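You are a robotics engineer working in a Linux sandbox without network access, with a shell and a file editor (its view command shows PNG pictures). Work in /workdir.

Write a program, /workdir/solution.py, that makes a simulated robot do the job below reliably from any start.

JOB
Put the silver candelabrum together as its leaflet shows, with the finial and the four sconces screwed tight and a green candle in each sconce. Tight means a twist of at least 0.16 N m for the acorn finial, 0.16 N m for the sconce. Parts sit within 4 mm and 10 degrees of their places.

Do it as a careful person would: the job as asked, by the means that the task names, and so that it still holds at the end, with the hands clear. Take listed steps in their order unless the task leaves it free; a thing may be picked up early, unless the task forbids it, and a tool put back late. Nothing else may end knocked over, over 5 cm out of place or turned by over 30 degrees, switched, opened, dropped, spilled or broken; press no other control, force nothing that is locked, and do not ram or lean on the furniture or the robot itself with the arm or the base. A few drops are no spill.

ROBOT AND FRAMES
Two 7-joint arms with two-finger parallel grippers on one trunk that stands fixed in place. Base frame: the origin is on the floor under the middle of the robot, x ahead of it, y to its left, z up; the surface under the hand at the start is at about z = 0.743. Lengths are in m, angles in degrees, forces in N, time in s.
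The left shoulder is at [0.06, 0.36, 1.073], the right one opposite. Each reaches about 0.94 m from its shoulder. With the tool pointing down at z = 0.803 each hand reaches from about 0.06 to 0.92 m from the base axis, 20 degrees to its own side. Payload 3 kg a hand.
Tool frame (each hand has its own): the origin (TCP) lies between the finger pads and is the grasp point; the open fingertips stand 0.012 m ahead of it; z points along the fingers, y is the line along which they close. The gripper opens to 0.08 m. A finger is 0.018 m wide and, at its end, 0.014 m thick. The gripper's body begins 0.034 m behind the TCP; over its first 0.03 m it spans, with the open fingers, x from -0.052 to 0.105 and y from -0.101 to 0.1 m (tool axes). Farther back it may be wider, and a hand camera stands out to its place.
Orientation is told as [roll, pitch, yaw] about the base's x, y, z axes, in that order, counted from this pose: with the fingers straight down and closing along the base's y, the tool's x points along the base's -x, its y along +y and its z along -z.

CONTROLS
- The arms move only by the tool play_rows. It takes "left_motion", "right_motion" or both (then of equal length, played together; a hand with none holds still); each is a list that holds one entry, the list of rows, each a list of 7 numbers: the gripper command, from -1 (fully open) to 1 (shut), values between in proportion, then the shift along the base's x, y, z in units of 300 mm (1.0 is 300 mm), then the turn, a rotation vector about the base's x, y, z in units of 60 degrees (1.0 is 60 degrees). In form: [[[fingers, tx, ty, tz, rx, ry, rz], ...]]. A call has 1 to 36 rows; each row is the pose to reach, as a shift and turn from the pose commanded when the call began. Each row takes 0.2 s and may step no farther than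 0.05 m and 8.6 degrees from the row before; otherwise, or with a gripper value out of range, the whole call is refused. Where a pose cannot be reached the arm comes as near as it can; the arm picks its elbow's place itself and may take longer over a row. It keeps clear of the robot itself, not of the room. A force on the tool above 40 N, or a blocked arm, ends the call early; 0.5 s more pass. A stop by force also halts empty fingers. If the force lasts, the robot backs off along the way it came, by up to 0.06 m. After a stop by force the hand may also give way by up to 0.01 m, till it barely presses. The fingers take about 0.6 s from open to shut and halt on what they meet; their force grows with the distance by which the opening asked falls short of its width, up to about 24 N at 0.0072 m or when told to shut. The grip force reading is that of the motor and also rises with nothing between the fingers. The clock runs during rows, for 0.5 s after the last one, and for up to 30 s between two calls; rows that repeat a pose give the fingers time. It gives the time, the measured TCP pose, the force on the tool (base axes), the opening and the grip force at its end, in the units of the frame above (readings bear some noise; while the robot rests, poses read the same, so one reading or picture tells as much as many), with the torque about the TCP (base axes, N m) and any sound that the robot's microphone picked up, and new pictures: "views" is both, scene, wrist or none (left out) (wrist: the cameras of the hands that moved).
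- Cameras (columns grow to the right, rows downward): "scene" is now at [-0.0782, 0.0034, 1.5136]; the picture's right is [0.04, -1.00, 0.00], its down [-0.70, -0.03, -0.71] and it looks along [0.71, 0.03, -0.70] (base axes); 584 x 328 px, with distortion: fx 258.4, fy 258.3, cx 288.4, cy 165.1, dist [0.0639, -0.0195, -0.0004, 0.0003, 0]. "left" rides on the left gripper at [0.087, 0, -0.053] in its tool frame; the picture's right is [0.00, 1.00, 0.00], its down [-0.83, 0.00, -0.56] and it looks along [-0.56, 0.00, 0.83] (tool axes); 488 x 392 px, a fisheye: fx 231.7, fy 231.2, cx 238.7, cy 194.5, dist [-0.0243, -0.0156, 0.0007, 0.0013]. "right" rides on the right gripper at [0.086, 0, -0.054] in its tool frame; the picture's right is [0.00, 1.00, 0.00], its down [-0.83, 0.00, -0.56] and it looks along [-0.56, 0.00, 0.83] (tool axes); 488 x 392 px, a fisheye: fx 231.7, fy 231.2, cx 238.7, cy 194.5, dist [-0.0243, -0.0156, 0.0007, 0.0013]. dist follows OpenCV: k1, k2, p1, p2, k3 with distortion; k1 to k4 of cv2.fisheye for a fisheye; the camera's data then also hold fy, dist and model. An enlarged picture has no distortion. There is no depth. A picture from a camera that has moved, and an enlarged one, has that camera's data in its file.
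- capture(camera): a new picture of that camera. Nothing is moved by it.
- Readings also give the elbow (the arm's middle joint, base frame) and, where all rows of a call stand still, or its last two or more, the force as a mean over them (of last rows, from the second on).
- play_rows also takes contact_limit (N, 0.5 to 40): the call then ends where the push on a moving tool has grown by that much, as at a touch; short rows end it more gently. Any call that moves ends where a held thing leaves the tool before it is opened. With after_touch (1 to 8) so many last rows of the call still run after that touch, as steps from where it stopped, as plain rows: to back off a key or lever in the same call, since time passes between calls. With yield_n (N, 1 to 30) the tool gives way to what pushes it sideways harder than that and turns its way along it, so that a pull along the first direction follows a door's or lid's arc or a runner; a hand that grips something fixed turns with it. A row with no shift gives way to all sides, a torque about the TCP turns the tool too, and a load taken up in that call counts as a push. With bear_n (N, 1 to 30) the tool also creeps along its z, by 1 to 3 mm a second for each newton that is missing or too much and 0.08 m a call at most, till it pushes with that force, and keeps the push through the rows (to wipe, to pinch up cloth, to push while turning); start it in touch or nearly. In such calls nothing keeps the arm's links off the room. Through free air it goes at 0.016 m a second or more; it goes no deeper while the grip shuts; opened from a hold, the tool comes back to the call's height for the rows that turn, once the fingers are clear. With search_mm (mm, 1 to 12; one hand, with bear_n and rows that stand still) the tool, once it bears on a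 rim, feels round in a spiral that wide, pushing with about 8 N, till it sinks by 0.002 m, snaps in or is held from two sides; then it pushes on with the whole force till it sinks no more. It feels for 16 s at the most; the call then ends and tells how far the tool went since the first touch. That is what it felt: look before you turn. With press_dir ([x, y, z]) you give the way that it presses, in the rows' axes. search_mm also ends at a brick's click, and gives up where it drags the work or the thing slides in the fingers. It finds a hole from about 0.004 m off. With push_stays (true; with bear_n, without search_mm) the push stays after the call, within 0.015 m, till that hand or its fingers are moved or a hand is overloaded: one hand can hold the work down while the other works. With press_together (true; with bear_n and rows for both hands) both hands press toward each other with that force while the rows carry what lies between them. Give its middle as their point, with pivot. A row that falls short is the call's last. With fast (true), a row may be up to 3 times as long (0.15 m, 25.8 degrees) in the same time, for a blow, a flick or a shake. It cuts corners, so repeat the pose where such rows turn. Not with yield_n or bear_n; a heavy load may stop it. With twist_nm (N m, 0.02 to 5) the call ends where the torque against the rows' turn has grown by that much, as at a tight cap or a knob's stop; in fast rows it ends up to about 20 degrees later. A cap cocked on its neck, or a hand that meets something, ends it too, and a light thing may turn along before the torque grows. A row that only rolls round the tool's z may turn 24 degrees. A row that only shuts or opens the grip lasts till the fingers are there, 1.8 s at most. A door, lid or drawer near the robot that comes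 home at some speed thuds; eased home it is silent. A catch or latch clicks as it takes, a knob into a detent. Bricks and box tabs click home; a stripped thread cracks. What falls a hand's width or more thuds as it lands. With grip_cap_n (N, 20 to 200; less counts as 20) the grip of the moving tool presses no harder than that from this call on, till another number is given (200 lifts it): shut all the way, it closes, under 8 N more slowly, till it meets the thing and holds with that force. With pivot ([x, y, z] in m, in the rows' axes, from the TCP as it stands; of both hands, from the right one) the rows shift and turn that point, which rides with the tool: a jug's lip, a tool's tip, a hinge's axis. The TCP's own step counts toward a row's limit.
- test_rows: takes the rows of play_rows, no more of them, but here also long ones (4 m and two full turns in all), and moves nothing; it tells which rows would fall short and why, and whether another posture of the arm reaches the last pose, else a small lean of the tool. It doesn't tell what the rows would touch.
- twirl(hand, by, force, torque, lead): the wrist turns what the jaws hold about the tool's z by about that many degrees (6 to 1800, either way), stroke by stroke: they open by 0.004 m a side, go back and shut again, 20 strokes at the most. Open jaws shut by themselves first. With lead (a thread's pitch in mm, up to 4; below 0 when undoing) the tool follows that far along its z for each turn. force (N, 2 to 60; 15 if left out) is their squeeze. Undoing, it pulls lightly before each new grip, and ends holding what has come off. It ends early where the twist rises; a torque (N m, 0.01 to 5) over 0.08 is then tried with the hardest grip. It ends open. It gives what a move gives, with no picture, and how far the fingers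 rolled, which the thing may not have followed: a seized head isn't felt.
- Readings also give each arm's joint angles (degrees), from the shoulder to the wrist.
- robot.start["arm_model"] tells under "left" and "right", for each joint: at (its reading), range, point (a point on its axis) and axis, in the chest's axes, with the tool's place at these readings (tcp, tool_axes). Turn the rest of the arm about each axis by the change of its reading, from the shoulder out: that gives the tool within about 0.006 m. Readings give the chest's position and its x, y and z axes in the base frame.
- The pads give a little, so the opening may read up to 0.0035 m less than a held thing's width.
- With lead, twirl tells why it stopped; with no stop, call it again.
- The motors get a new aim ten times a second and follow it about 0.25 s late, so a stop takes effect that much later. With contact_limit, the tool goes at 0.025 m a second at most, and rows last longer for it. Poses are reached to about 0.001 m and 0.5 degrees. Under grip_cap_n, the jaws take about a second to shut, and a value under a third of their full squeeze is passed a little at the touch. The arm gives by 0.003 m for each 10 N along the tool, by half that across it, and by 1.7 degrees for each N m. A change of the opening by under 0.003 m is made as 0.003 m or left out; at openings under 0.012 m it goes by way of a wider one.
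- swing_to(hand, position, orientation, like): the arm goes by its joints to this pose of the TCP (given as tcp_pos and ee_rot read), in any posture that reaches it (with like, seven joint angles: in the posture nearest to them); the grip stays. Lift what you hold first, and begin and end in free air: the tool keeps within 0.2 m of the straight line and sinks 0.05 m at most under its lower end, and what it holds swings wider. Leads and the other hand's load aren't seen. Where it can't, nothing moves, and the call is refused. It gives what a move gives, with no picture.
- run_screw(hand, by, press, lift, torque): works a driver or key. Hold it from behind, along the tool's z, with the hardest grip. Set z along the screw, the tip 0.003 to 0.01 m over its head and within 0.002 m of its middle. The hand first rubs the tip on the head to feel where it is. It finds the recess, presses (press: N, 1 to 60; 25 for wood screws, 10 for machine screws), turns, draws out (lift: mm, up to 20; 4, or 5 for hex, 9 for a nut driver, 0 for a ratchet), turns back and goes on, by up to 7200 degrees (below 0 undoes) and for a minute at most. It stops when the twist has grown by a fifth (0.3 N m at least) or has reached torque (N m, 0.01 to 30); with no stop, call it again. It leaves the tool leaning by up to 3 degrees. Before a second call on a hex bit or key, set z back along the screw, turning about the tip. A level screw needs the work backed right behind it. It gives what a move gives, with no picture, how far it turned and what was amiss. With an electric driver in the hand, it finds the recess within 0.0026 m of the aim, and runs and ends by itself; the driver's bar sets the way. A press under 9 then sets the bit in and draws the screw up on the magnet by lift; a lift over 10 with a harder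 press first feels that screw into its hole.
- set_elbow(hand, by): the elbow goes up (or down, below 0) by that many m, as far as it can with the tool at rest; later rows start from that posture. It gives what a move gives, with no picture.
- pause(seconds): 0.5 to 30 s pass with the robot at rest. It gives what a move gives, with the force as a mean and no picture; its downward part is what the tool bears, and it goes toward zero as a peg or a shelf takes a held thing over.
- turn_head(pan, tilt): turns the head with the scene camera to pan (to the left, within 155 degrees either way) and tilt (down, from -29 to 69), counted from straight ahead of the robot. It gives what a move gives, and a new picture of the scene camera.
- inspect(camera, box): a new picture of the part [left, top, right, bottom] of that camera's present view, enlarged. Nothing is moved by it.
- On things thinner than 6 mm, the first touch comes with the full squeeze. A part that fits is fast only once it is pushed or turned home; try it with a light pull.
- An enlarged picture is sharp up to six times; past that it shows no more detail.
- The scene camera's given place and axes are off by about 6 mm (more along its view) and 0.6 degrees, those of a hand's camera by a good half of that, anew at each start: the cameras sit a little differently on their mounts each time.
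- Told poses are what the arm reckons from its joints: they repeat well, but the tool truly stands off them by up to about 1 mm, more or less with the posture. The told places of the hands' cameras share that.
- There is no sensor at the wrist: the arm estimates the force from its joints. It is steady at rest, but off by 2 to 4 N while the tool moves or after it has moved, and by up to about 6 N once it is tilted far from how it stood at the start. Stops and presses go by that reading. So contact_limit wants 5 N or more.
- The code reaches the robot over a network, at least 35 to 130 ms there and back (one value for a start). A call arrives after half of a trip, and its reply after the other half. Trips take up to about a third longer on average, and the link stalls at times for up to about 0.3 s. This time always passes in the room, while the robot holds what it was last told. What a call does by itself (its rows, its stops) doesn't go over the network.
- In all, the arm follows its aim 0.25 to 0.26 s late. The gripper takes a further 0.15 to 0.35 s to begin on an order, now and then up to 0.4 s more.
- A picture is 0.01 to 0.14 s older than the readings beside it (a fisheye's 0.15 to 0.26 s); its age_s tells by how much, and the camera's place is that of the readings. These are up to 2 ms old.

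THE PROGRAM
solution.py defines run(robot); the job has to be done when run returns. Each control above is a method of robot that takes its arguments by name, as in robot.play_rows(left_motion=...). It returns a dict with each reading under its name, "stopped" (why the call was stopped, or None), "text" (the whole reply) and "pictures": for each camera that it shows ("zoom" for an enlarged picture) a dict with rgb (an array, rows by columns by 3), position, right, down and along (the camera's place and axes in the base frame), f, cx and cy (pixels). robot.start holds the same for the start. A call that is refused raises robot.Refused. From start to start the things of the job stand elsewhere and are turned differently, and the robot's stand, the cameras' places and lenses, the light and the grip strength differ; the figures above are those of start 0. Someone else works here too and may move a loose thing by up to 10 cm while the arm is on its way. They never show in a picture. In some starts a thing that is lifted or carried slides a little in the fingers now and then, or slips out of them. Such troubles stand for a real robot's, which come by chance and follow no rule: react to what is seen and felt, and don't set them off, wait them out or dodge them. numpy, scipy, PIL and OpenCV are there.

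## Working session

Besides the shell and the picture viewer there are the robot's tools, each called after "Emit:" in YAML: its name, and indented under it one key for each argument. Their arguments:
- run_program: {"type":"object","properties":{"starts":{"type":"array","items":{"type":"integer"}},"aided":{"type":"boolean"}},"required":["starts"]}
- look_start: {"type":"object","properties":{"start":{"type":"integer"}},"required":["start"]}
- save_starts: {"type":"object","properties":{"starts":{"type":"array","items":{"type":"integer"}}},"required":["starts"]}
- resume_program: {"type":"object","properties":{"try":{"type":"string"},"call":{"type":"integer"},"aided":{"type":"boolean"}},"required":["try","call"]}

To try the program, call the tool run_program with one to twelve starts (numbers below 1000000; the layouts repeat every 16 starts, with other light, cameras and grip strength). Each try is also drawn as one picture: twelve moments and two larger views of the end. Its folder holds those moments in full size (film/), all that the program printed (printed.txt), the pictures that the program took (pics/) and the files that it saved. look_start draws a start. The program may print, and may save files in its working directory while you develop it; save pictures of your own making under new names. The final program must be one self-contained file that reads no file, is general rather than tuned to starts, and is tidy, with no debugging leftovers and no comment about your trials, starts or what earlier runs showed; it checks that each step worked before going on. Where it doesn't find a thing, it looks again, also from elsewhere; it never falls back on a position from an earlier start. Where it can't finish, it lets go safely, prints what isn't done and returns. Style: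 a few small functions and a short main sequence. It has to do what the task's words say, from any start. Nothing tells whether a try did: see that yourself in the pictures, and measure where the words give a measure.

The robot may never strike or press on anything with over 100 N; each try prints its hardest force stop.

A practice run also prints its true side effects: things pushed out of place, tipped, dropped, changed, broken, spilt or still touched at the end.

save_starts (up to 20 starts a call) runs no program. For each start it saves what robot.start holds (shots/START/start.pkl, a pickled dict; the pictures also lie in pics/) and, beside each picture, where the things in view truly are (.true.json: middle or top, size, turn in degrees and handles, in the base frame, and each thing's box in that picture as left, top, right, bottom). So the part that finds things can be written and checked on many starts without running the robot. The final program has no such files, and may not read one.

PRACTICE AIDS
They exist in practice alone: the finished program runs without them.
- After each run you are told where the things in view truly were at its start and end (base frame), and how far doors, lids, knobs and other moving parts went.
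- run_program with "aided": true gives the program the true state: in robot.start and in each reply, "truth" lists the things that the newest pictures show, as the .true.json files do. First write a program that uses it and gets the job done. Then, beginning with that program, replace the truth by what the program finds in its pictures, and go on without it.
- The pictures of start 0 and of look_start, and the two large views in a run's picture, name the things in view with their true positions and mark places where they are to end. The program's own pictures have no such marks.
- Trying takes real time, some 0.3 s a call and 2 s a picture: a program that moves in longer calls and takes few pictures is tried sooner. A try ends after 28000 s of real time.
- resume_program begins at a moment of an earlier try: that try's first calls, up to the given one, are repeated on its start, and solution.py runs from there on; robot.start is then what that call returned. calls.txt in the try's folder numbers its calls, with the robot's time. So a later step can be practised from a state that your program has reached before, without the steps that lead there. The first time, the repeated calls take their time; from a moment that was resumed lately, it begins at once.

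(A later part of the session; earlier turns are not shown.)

```bash
cd /workdir && ls . src dev && cat build.sh && cat src/a_vision.py
```

```text
.:
build.sh
dev
pics
runs
shots
solution.py
src
start0
tmp

dev:
e1.py
e2.py
e3.py
e4.py
e5.py
e6.py
e7.py
ed.py
fake.py
hooks.py
hooks0.py
kin.py
lay.py
lib0.py
lib1.py
meas.py
meas2.py
meas3.py
sheet.py
show.py
t1.py
t2.py
t3.py
t4.py
t5.py
t6.py
t7.py
tr.py
vis.py

src:
a_vision.py
b_hand.py
c_table.py
d_job.py
#!/bin/sh
cd /workdir; cat src/*.py "$@" > solution.py; python3 -c "import solution"; rm -rf __pycache__; date
"""Puts the silver candelabrum together.

The right hand surveys the table, carries the foot to a clear spot and fits every part there, in the leaflet's order.
Parts that it cannot take as they stand are first brought closer by either hand.
Poses are 4 x 4 transforms in metres; the measures of parts and hands are in millimetres, angles in degrees.
"""
from collections import namedtuple
from dataclasses import dataclass

import cv2
import numpy as np
from numpy.linalg import inv, norm
from scipy import ndimage
from scipy.optimize import least_squares
from scipy.spatial.transform import Rotation

MM = 0.001
UP = np.array([0.0, 0.0, 1.0])
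TORQUE = 0.3

# ---------------------------------------------------------------- the parts

STUDS = 60.1 * np.array([(1, 1), (1, -1), (-1, -1), (-1, 1)])
ARMS = [(*stud * share, 11, 47 * share) for stud in STUDS for share in (0.35, 0.6, 0.8, 1)]

# How many there are, the height and width of the grip, the height above the table at which the part is set on,
# the outline that marks its seat with that outline's height, and upright cylinders (x, y, radius, top) that bound it.
Kind = namedtuple('Kind', 'count grip width level depth mark mark_level bulk')
KINDS = {
    'foot': Kind(1, 113, 9.5, 0, 0, None, 0, [(0, 0, 60, 20), (0, 0, 35, 30), (0, 0, 6, 141)]),
    'stem': Kind(1, 46, 38, 30, 96, 'rod', 0, [(0, 0, 20, 70)]),
    'branch': Kind(1, 28, 29, 100, 26, 'stem', 30, [(0, 0, 15, 30)] + ARMS),
    'finial': Kind(1, 13.5, 25, 136, 5, 'hub', 100, [(0, 0, 13, 38)]),
    'pan': Kind(4, 13.5, 47, 136, 11, 'stud', 136, [(0, 0, 24, 10)]),
    'sconce': Kind(4, 28, 30, 141, 6, 'pan', 136, [(0, 0, 16, 38)]),
    'candle': Kind(4, 76, 20, 154, 22, 'sconce', 138, [(0, 0, 10, 106)]),
}
THREAD_TURNS = {'finial': 6, 'sconce': 3}
# A toppled part: the height of its base's middle, its tilt, and the lean from which it rights itself.
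LYING = {'stem': (14.7, 84, 12), 'finial': (12.6, 90, 20), 'sconce': (14.3, 89, 15), 'candle': (10, 90, 4)}
FIXED, RING, FLANK = range(3)


def ring(r, z, sign, arc=180, count=32, side=0, lean=0):
    """Edge points of a level circle, or of its arc toward the viewer; sign is 1 where the inside is the brighter."""
    angles = np.radians(side + arc * (np.arange(count) * 2 + 1 - count) / count)
    return [(0, 0, z, r, angle, lean, RING, sign) for angle in angles]


def flank(low, high, sign, count=4):
    """Edge points on both sides of the silhouette of a cone between two (radius, height) points."""
    slope = (high[0] - low[0]) / (high[1] - low[1])
    points = np.linspace(low, high, 2 * count + 1)[1::2]
    return [(0, 0, z, r, side, slope, FLANK, sign) for r, z in points for side in (-1, 1)]


def square(half, z, sign):
    return [(-t * np.sin(angle), t * np.cos(angle), z, half, angle, 0, FIXED, sign)
            for angle in np.radians([0, 90, 180, 270]) for t in np.linspace(-0.8, 0.8, 6) * half]


def patch(*profile):
    """Edge points around a bright stretch of a lying part, given by (radius, height) points."""
    points = ring(*profile[0], 1, 70, 6, lean=20) + ring(*profile[-1], 1, 70, 6, lean=-20)
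    for low, high in zip(profile, profile[1:]):
        points += flank(low, high, 1, round((high[1] - low[1]) ** 0.5))
    return points


COLLARS = [(*stud, 36, 11, angle, 0, FIXED, 1) for stud in STUDS for angle in np.radians(range(0, 360, 20))]
EDGES = {
    'foot': ring(59.4, 7.6, 1, count=48),
    'rod': ring(15, 30, 1) + square(4, 126, -1),
    'stem': ring(14, 70, 1) + ring(6.1, 70, -1),
    'hub': ring(13, 30, 1) + square(4.4, 30, -1),
    'branch': ring(13, 30, 1) + square(4.4, 30, -1) + COLLARS,
    'stud': ring(11, 0, 1),
    'finial': ring(12.6, 14, 1, 100, 20) + ring(10.5, 16, -1, 80, 20),
    'pan': ring(24, 10, 1, count=48) + ring(3.75, 2, -1, count=16),
    'sconce': ring(16, 38, 1) + ring(11.95, 38, -1),
    'candle': flank((10, 35), (10, 92), 1, 8) + flank((10, 92), (4, 100), 1, 6) + ring(10, 92, 1, 80, 10, 180),
    'lying stem': patch((9, 0), (6, 11), (11, 35), (12, 46), (9, 55)) + patch((9, 64), (9, 70)),
    'lying finial': patch((9, 0), (9, 14)) + patch((7, 17), (7, 23), (4, 33)),
    'lying sconce': patch((8, 0), (8, 7)) + patch((5, 13), (8, 20), (9, 38)),
    'lying candle': patch((10, 0), (10, 90), (4, 100)),
}
EDGES = {name: np.array(rows) * [MM, MM, MM, MM, 1, 1, 1, 1] for name, rows in EDGES.items()}


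@dataclass(eq=False)
class Part:
    kind: str
    frame: np.ndarray
    fitted: bool = False


class Mishap(Exception):
    """A step did not go as it should."""


def require(condition, complaint):
    if not condition:
        raise Mishap(complaint)


# ---------------------------------------------------------------- geometry

def pose(place=(0, 0, 0), turn=(0, 0, 0)):
    """Rigid transforms from shifts (m) and rotation vectors (degrees)."""
    frame = np.tile(np.eye(4), np.broadcast_shapes(np.shape(place), np.shape(turn))[:-1] + (1, 1))
    frame[..., :3, :3] = Rotation.from_rotvec(np.array(turn, float), degrees=True).as_matrix()
    frame[..., :3, 3] = place
    return frame


def carry(frame, points):
    return points @ np.swapaxes(frame[..., :3, :3], -1, -2) + frame[..., None, :3, 3]


def raised(frame, height):
    return pose(height * MM * UP) @ frame


def toppled(kind):
    """The pose of a part that lies with its middle over the origin."""
    height, tilt, _ = LYING[kind]
    return pose(np.array([-KINDS[kind].bulk[0][3] / 2, 0, height]) * MM, [0, tilt, 0])


def lies(frame):
    return bool(np.any(frame[..., 2, 2] < 0.8))


def turn_of(frame):
    return Rotation.from_matrix(frame[..., :3, :3]).as_rotvec(degrees=True)


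def yaw_of(frame):
    return np.degrees(np.arctan2(-frame[..., 0, 1], frame[..., 1, 1]))


def bearing(way):
    return np.degrees(np.arctan2(way[..., 1], way[..., 0]))


def wrap(angle, period=360):
    return (angle + period / 2) % period - period / 2


def apart(one, other):
    """The distance between the origins of frames, in mm."""
    return norm(one[..., :3, 3] - other[..., :3, 3], axis=-1) / MM


# ---------------------------------------------------------------- seeing

class Picture:
    def __init__(self, shot, fix=np.eye(4)):
        self.told = pose(shot['position'])
        self.told[:3, :3] = np.column_stack([shot['right'], shot['down'], shot['along']])
        self.camera = self.told @ fix
        self.f, self.centre = shot['f'], np.array([shot['cx'], shot['cy']])
        self.logs = np.log(shot['rgb'].astype(np.float32) + 8)

    def sample(self, image, points, outside=0.0):
        """The values of an image of this view at rows of points in the room."""
        seen = carry(inv(self.camera), points)
        pixels = self.centre + self.f * seen[..., :2] / np.maximum(seen[..., 2:], MM)
        return cv2.remap(image, pixels.astype(np.float32), None, cv2.INTER_LINEAR, borderValue=[outside] * 4)

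    def slopes(self, kind, blur):
        """Gradients of the greenness for wax and of the brightness for silver, levelled off at 1."""
        shade = cv2.GaussianBlur(self.logs @ np.float32([-2, 2, 0] if 'candle' in kind else [0, 0.4, 0.6]), (0, 0), blur)
        slope = np.dstack(np.gradient(shade)[::-1])
        return slope / (norm(slope, axis=2, keepdims=True) + np.float32(0.1 / np.hypot(blur, 1)))

    def match(self, kind, frames, slopes):
        """For each pose of a part, how strongly its edges show in sum, and how many are in view."""
        x, y, z, r, angle, lean, style, sign = EDGES[kind].T
        ex, ey, ez = np.einsum('nij,ni->jn', frames[:, :3, :3], self.camera[:3, 3] - frames[:, :3, 3])[..., None]
        graze = np.where(style == FLANK, (r + lean * (ez - z)) / np.hypot(ex, ey), 0)
        angle = np.where(style == FLANK, angle * np.arccos(np.clip(graze, -1, 1)), angle)
        angle = angle + (style != FIXED) * np.arctan2(ey, ex)
        cos, sin = np.cos(angle), np.sin(angle)
        x, y = x + r * cos, y + r * sin
        lean = np.where((style == FLANK) | (lean != 0), lean, (cos * (ex - x) + sin * (ey - y)) / (ez - z))
        outward = np.dstack([cos, sin, -lean]) @ np.swapaxes(frames[:, :3, :3], 1, 2) @ self.camera[:3, :2]
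        slope = self.sample(slopes, carry(frames, np.dstack([x, y, z + 0 * x])), np.nan)
        fall = -(slope * outward).sum(2) / norm(outward, axis=2)
        shown = (abs(graze) < 1) & np.isfinite(fall)
        return np.where(sign == 0, abs(fall), sign * fall).sum(1, where=shown), shown.sum(1)


def middle_of(name, frames):
    return carry(frames, EDGES[name][:, :3].mean(0)[None])[..., 0, :]


def rate(views, kind, frames):
    """How well poses of a part agree with (picture, slopes) pairs, from 0 to 1."""
    total, count = np.sum([picture.match(kind, frames, slopes) for picture, slopes in views], axis=0)
    return total / np.maximum(count, 0.6 * len(EDGES[kind]))


def fit(pictures, kind, guess, across, up=0, turn=0):
    """The best pose of a part within so many mm across and up and degrees of turn from a guess, and its rating."""
    dice = np.random.default_rng(0)
    spread = np.array([across, across, up, 0, 0, turn], float)
    pivot = pose(middle_of(kind, guess))
    scale = MM * pictures[0].f / norm(pivot[:3, 3] - pictures[0].camera[:3, 3])
    pixels, finest = spread[:3].max() * scale, max(1, 1.3 * scale * ('lying' in kind))
    moves = np.vstack([0 * spread, dice.uniform(-1, 1, (int(np.clip(pixels ** 2 * (1 + spread[5] / 20), 300, 8000)), 6)) * spread])
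    for blur in np.geomspace(max(pixels / 20, 1.2 * finest), finest, 4):
        views = [(picture, picture.slopes(kind, blur)) for picture in pictures]
        for _ in range(3):
            frames = pivot @ pose(moves[:, :3] * MM, moves[:, 3:]) @ inv(pivot) @ guess
            scores = rate(views, kind, frames)
            best = np.argsort(-scores)[:20]
            steps = moves[best] - moves[best[0]]
            steps = np.vstack([steps, dice.normal(size=(300, 20)) @ steps * dice.uniform(0, 0.3, (300, 1))])
            moves = np.clip(moves[best[0]] + steps, -spread, spread)
    return frames[best[0]], scores[best[0]]


def solve_mount(pictures, points):
    """The correction of a camera's mount that brings the sightings of one point together, the point and the misfit."""
    told = np.array([picture.told for picture in pictures])
    seen = carry(inv([picture.camera for picture in pictures]), points[:, None])[:, 0]
    rays = seen / norm(seen, axis=1, keepdims=True)

    def misfit(x):
        errors = (carry(inv(told @ pose(x[:3] * MM, x[3:6])), points[:1] + x[6:] * MM)[:, 0] - seen) / MM
        errors -= 0.8 * rays * (errors * rays).sum(1, keepdims=True)
        return np.r_[errors.ravel(), 0.05 * x[:3], 0.4 * x[3:6]]

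    best = least_squares(misfit, np.zeros(9))
    return pose(best.x[:3] * MM, best.x[3:6]), points[0] + best.x[6:] * MM, abs(best.fun[:-6]).max()
```

```bash
cd /workdir && cat src/b_hand.py src/c_table.py
```

```text
# ---------------------------------------------------------------- the hands

DOWN = np.diag([-1.0, 1, -1, 1])
PLAY = 16
REACH = 0.716


def block(xs, ys, zs):
    """Points that fill a box."""
    sides = [np.linspace(low, high, int((high - low) / 14) + 2) for low, high in (xs, ys, zs)]
    return np.stack(np.meshgrid(*sides), -1).reshape(-1, 3)


FINGER = np.vstack([block((-9, 9), (0, 15), (-6, 12)), block((-10, 10), (4, 27), (-30, -14))])
PALM = np.vstack([block((-26, 26), (-103, 103), (-60, -35)), block((-52, -26), (-15, 15), (-85, -43)),
                  block((72, 105), (-15, 15), (-54, -41))])


def tool_pose(place, yaw, tilt=0):
    """Fingers down and turned by yaw; tilt leans the hand so that its camera rises."""
    return pose(place, np.multiply.outer(yaw, UP)) @ pose(turn=np.multiply.outer(tilt, [0, 1, 0])) @ DOWN


class Hand:
    def __init__(self, robot, side):
        self.robot, self.side = robot, side
        self.sign = 1 if side == 'left' else -1
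        self.shoulder = np.add(robot.start['chest position'], [0.06, 0.36 * self.sign, 0])
        self.rest = tool_pose(self.shoulder + [0.36, 0.08 * self.sign, 0.03], 0)
        self.lens = self.read(robot.start)['pictures'][side]
        self.mount = inv(self.tool) @ Picture(self.lens).told
        self.fix, self.calibrated = np.eye(4), False
        self.opening, self.load, self.hold, self.gripped = 80.0, None, None, 0

    def read(self, reply):
        self.tcp = np.array(reply[self.side + '_tcp_pos'])
        turn = Rotation.from_euler('xyz', reply[self.side + '_ee_rot'], degrees=True)
        self.tool = pose(self.tcp, turn.as_rotvec(degrees=True)) @ DOWN
        self.width = reply[self.side + '_grip_width'] / MM
        self.torque, self.joints = reply[self.side + '_moment'][2], reply[self.side + '_joint angles']
        self.stopped = reply.get('stopped') or ''
        return reply

    def wrists(self, tools):
        """Where the wrist joint stands for these tool poses."""
        way = carry(inv(tools), self.shoulder[None]) * [1, 1, 0]
        return carry(tools, 0.088 * way / norm(way, axis=2, keepdims=True) - 0.207 * UP)[:, 0]

    def roll(self, tools):
        """How far these tool poses are turned from the middle of the last joint's range."""
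        return wrap(yaw_of(tools) - bearing(tools[..., :3, 3] - self.shoulder) + 45 * self.sign)

    def strain(self, tools):
        """How awkward these tool poses are for the arm; infinite where they are out of reach."""
        way = self.wrists(tools) - self.shoulder
        reach = norm(way, axis=1)
        ahead, lean, up = (pose(turn=-np.outer(bearing(way), UP)) @ tools)[:, :3, 2].T
        forearm = np.arcsin(-way[:, 2] / reach) + np.arccos(np.minimum((reach ** 2 + 0.0476) / (0.7856 * reach), 1))
        bend = np.degrees(np.arctan2(-up, ahead) - forearm) - 12
        roll = abs(self.roll(tools)) + 40 * abs(lean)
        strain = 3 * abs(lean) + np.maximum(roll - 135, 0) / 30 + np.maximum(-bend, 0) / 15 + 60 * np.maximum(reach - 0.7, 0)
        return np.where((reach > 0.25) & (reach < REACH) & (roll < 152) & (bend > -27) & (abs(lean) < 0.45), strain, np.inf)

    def path(self, start, end, step=40):
        """Poses along a straight line, as far as it is in reach, turning the way round that the wrist allows."""
        ends = np.array([start, end])
        yaws = self.roll(ends) + bearing(ends[:, :3, 3] - self.shoulder) - 45 * self.sign
        ends = np.column_stack([ends[:, :3, 3], yaws, turn_of(pose(turn=-np.outer(yaws, UP)) @ ends @ DOWN)])
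        change = ends[1] - ends[0]
        way = np.linspace(*ends, int(max(norm(change[:3]) / (step * MM), norm(change[3:]) / 8)) + 2)
        tools = pose(way[:, :3], np.outer(way[:, 3], UP)) @ pose(turn=way[:, 4:]) @ DOWN
        arms = self.wrists(tools) - self.shoulder
        return pose(arms * [1, 1, 0] * np.minimum(REACH / norm(arms, axis=1, keepdims=True) - 1, 0)) @ tools

    def play(self, tools, **options):
        shifts, turns = (tools[:, :3, 3] - self.tcp) / 0.3, turn_of(tools @ inv(self.tool)) / 60
        rows = [[1 - self.opening / 40, *shift, *turn] for shift, turn in zip(shifts.tolist(), turns.tolist())]
        self.read(self.robot.play_rows(**{self.side + '_motion': [rows]}, **options))
        if self.load and (abs(self.width - self.gripped) > 2 or 'left the tool' in self.stopped):
            raise Mishap(f'the {self.load.kind} has slipped')
        return self.stopped

    def move(self, target, step=40, **options):
        """Goes to a pose by steps of so many mm, and tells whether it got there."""
        most = 34 if options else 20
        for _ in range(6):
            way = self.path(self.tool, target, step)[1:]
            if len(way) <= most:
                self.play(np.vstack([way, way[-1:], way[-1:]]), **options)
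                break
            if self.play(way[:most], **options):
                break
        return apart(self.tool, target) < 3 and norm(turn_of(inv(target) @ self.tool)) < 2

    def lower(self, target, step=5):
        """Lines up over a pose and sinks to it slowly, stopping at a touch."""
        self.move(raised(target, (self.tcp[2] - target[2, 3]) / MM))
        return self.move(target, step, contact_limit=9)

    def settle(self, target):
        """Sinks to a pose, or until the load bears on something; tells how many mm too high it ends."""
        if not self.lower(target, 2):
            self.play(np.array([self.tool] * 8), bear_n=4, press_dir=[0, 0, -1])
        return (self.tcp[2] - target[2, 3]) / MM

    def twist(self, angle, **options):
        """Turns the tool clockwise about its axis, and tells how far it got."""
        before = self.roll(self.tool)
        angles = np.linspace(0, angle, int(abs(angle) / 18) + 2)[1:]
        self.play(self.tool @ pose(turn=np.outer(angles, UP)), fast=True, **options)
        return before - self.roll(self.tool)

    def unwind(self):
        """Raises the elbow again when it has drifted to one side."""
        if abs(self.joints[2]) > 30 and abs(self.joints[1]) > 12:
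            self.read(self.robot.set_elbow(hand=self.side, by=0.2))

    def close(self, part):
        self.opening = 0.0
        self.play(self.tool[None])
        if abs(self.width - KINDS[part.kind].width) > 3:
            self.open(part)
            raise Mishap(f'the fingers missed the {part.kind}')

    def open(self, part):
        self.opening, self.load = KINDS[part.kind].width + PLAY, None
        self.play(self.tool[None])

    def look(self, point, radius):
        """An enlarged picture of what lies within so many mm of a point."""
        seen = carry(inv(self.tool @ self.mount @ self.fix), point[None])[0]
        angle = np.arctan2(norm(seen[:2]), seen[2])
        angle *= np.polyval([*self.lens['dist'][::-1], 1], angle ** 2)
        middle = [self.lens['cx'], self.lens['cy']] + self.lens['f'] * angle * seen[:2] / norm(seen[:2])
        half = np.clip(self.lens['f'] * np.arctan2(radius * MM, norm(seen)), 36, 132)
        middle = np.clip(middle, half, np.array(self.lens['rgb'].shape[1::-1]) - half)
        reply = self.robot.inspect(camera=self.side, box=np.r_[middle - half, middle + half].tolist())
        return Picture(reply['pictures']['zoom'], self.fix)

    def view(self, name, frame, margin):
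        """A picture of a whole outline."""
        points = EDGES[name]
        radius = (norm(points[:, :3] - points[:, :3].mean(0), axis=1) + points[:, 3]).max() / MM
        return self.look(middle_of(name, frame), radius + margin)

    def aimed(self, tools, point, slant=0):
        """Tool poses shifted sideways, so that the camera looks down on a point at a slant."""
        way = point - (tools @ self.mount @ self.fix)[..., :3, 3]
        back = np.cross(tools[..., :3, 1], UP) * np.tan(np.radians(slant)) * way[..., 2:]
        return pose((way + back) * [1, 1, 0]) @ tools

    def stretch(self, frame):
        """How far a place is from the middle of the arm's reach."""
        return abs(norm((frame[:3, 3] - self.shoulder)[:2]) - 0.55)


# ---------------------------------------------------------------- the table and what stands on it

CELL = 3
ANY_TILT = [0, 10, 20, 28, 35, 40, 45, 50]
RIGHTING_TILT = -26
# The stem is held aslant, so that the rod passes the palm.
FITTING_TILTS = {'stem': [35], 'candle': [0, 8, 16], 'foot': [0, 10, 20, 28]}


def cylinders(kind, frames, end=1):
    """The upright cylinders that bound a part: the middles of their tops (end 0: their bottoms), and their radii."""
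    x, y, radii, top = np.array(KINDS[kind].bulk, float).T
    if lies(frames) and kind in LYING:
        return carry(frames, np.outer([0.1, 0.5, 0.9], top * MM * UP)) + (2 * end - 1) * radii * MM * UP, np.repeat(radii, 3)
    return carry(frames, np.column_stack([x, y, end * top]) * MM), radii


def room_around(part, points):
    """How far (mm) points of the table lie from a part's footprint."""
    tops, radii = cylinders(part.kind, part.frame)
    return (norm(points[..., None, :2] - tops[:, :2], axis=-1) / MM - radii).min(-1)


class Table:
    def __init__(self, heading):
        self.axes = pose(turn=heading * UP)
        x, y = np.mgrid[400:1100:CELL, -800:560:CELL] * MM
        self.grid = carry(self.axes, np.dstack([x, y, 0 * x]))
        self.level = 0.74
        self.bare, self.heights = np.ones(x.shape, bool), np.zeros(x.shape)
        self.parts = []
        self.dice, self.whim = np.random.default_rng(0), 0

    def at(self, chart, points):
        cells = ((points - self.grid[0, 0]) @ self.axes[:3, :2]) / (CELL * MM)
        return ndimage.map_coordinates(chart, np.moveaxis(cells, -1, 0), order=0)

    def inland(self, points):
        """How far (mm) points lie inside the bare wood."""
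        return self.at(CELL * ndimage.distance_transform_edt(np.pad(self.bare, 1))[1:-1, 1:-1], points)

    def loose(self, kind):
        return [part for part in self.parts if part.kind == kind and not part.fitted]

    def chart(self, pictures):
        """Maps by colour where the wood is bare, and how high the leaflets and other foreign things stand."""
        colours = np.array([picture.sample(cv2.GaussianBlur(picture.logs, (0, 0), 1.5), self.grid + self.level * UP, np.nan)
                            for picture in pictures]) @ np.array([[1, -1, 0], [-1, 2, -1], [0, 1, 0]]).T
        red, yellow, bright = np.moveaxis(colours - np.nanmedian(colours, axis=(0, 1, 2)), 3, 0)
        wood = ((abs(red) < 0.12) & (abs(yellow) < 0.08) & (bright < 0.55)).any(0)
        pale = ((bright > 0.45) & (red < -0.06) & (yellow < 0.1)).any(0)
        patches, _ = ndimage.label(ndimage.binary_opening(pale & ~wood))
        long = [i + 1 for i, box in enumerate(ndimage.find_objects(patches)) if (box[1].stop - box[1].start) * CELL > 150]
        paper = np.maximum.accumulate(np.isin(patches, long))
        silver = ndimage.binary_fill_holes(wood) & ndimage.binary_dilation(pale, iterations=3)
        wax = ndimage.binary_dilation(np.fmin.reduce(yellow) > 0.8, iterations=2)
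        self.bare = ndimage.binary_opening(ndimage.median_filter(wood | silver | wax, 5) & ~paper, iterations=3)
        self.heights = np.where(paper, 2.75 * CELL * paper.cumsum(0), 22 * ~self.bare)

    def search(self, pictures, kind, count, lying=False):
        """The likeliest poses of so many parts of a kind beside the known parts, with their ratings."""
        name, step, racked = 'lying ' * lying + kind, 1 + lying, kind == 'candle' and not lying
        places = self.grid[::step, ::step][ndimage.binary_dilation(self.bare, iterations=15)[::step, ::step]] + self.level * UP
        for part in self.parts:
            places = places[room_around(part, places) > 7]
        frames = pose(places + 5 * MM * racked * UP)
        if lying:
            frames = (frames[:, None] @ pose(turn=np.outer(range(0, 360, 24), UP)) @ toppled(kind)).reshape(-1, 4, 4)
        doubts = 0.25 * np.maximum(1 - self.inland(middle_of(name, frames)) / 10, 0) * (not racked)
        views = [(picture, picture.slopes(name, 1.2 * step)) for picture in pictures]
        scores = np.concatenate([rate(views, name.replace('branch', 'hub'), some) for some in np.array_split(frames, 100)])
        found = []
        for _ in range(count + 4):
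            best = (scores - doubts).argmax()
            scores[apart(frames, frames[best]) < 22] = -1
            frame, score = fit(pictures, name, frames[best], 4 * step, turn=45 if kind == 'branch' else 20 * lying)
            found.append((frame, score - doubts[best]))
        return sorted(found, key=lambda hit: -hit[1])[:count]

    def find_parts(self, pictures):
        """Adds the missing parts: first those that plainly stand there, then the best guesses, standing or lying."""
        def missing(kind):
            return KINDS[kind].count - sum(part.kind == kind for part in self.parts)

        order = ('foot', 'pan', 'sconce', 'branch', 'stem', 'candle', 'finial')
        for kind in filter(missing, order):
            sure = {'foot': 0.4, 'candle': 0.65}.get(kind, 0.55)
            self.parts += [Part(kind, frame) for frame, score in self.search(pictures, kind, missing(kind)) if score > sure]
        for kind in order:
            for _ in range(missing(kind)):
                hits = [self.search(pictures, kind, 1, lying)[0] for lying in {False, kind in LYING}]
                frame, score = max(hits, key=lambda hit: hit[1])
                if score < 0.4:
                    break
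                self.parts.append(Part(kind, frame))

    def gaps(self, hand, tools, opening, parts):
        """The clearance (mm) of a hand and its load in each pose from the foreign things, and from each of some parts."""
        finger = FINGER + [0, opening / 2, 0]
        points = carry(tools, np.vstack([PALM, finger, finger * [1, -1, 1]]) * MM)
        wrists = hand.wrists(tools)
        across = np.cross(tools[:, :3, 2], wrists - tools[:, :3, 3])
        forearms = wrists + 0.12 * (hand.shoulder + 0.1 * UP - wrists)
        joints = np.stack([wrists, wrists + 0.85 * across, forearms, tools[:, :3, 3] - 0.14 * tools[:, :3, 2]], 1)
        sizes = np.r_[np.zeros(points.shape[1]), 60, 55, 55, 48]
        points = np.hstack([points, joints - sizes[-4:, None] * MM * UP])
        if hand.load:
            bottoms, radii = cylinders(hand.load.kind, tools @ hand.hold, 0)
            points, sizes = np.hstack([points, bottoms]), np.r_[sizes, radii]
        heights = self.at(ndimage.grey_dilation(self.heights, 3), points)
        gaps = [np.where(heights > 0, (points[..., 2] - self.level) / MM - heights + 5, np.inf).min(1)]
        for part in parts:
            tops, radii = cylinders(part.kind, part.frame)
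            way = (points[:, :, None] - tops) / MM
            gaps.append(np.maximum(np.hypot(way[..., 0], way[..., 1]) - radii - sizes[:, None], way[..., 2]).min((1, 2)))
        return np.array(gaps)

    def choose(self, hand, tools, part):
        """The best of some poses for a hand at a part: its cost, the pose, and the loose parts in its way."""
        costs = np.maximum(hand.strain(tools), hand.strain(raised(tools, HOVER))) + 2 * np.arccos(np.clip(-tools[:, 2, 2], -1, 1))
        tools, costs = tools[np.isfinite(costs)], costs[np.isfinite(costs)]
        if not len(tools):
            return np.inf, None, []
        others = [other for other in self.parts if other is not part and apart(other.frame, tools[0]) < 400]
        gaps = self.gaps(hand, tools, KINDS[part.kind].width + PLAY, others)
        tolls = np.array([np.inf] + [np.inf if other.fitted else 100 for other in others])
        costs += 20 / np.clip(gaps.min(0), 4, 25) + np.where(gaps < 4, tolls[:, None], 0).sum(0)
        costs += abs(wrap(yaw_of(tools) - bearing(tools[:, :3, 3] - hand.shoulder))) / 300
        best = (costs + self.whim * self.dice.random(len(costs))).argmin()
        return costs[best], tools[best], [other for other, gap in zip(others, gaps[1:, best]) if gap < 4]

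    def grip(self, hand, part, final, frame=None):
        """The best way to take a part where it is or might be; a final grip serves to fit it, or to right it if it lies."""
        frame = part.frame if frame is None else frame
        yaws, tilts = turns(part.kind), FITTING_TILTS.get(part.kind, [0]) if final else ANY_TILT
        if lies(frame):
            yaws, tilts = ([180], [RIGHTING_TILT]) if final else ([0, 180], [-24, -12] + ANY_TILT)
        yaws, tilts = np.reshape(np.meshgrid(yaw_of(frame) + yaws, tilts), (2, -1))
        tools = tool_pose(carry(frame, KINDS[part.kind].grip * MM * UP[None]), yaws, tilts)
        lowest = 1.5 + 12 * np.cos(np.radians(tilts)) + 9 * abs(np.sin(np.radians(tilts)))
        tools[:, 2, 3] = np.maximum(tools[:, 2, 3], self.level + lowest * MM)
        tools[tilts > 40, :2, 3] -= 5 * MM * tools[tilts > 40, :2, 2]
        return self.choose(hand, tools, part)

    def spots(self, part, attitude):
        """Poses for a part on bare wood, with the room (mm) that each leaves around it."""
        places, yaws = self.dice.choice(self.grid[self.bare], 40000), self.dice.uniform(0, 360, 40000)
        frames = pose(places + self.level * UP, np.outer(yaws, UP)) @ attitude
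        return frames, self.room(part, frames)

    def room(self, part, frames):
        tops, radii = cylinders(part.kind, frames)
        low, high = (2.5, 0.7) if part.kind == 'foot' else (1.3, 1)
        rooms = [high * (room_around(other, tops) - radii - 70 * other.fitted) for other in self.parts if other is not part]
        return np.min([low * (self.inland(tops) - radii), *rooms], axis=(0, 2))


def turns(kind):
    """The turns about its axis at which a part can be gripped or set on."""
    return np.arange(0, 360, 90 if kind == 'branch' else 7.5)
```

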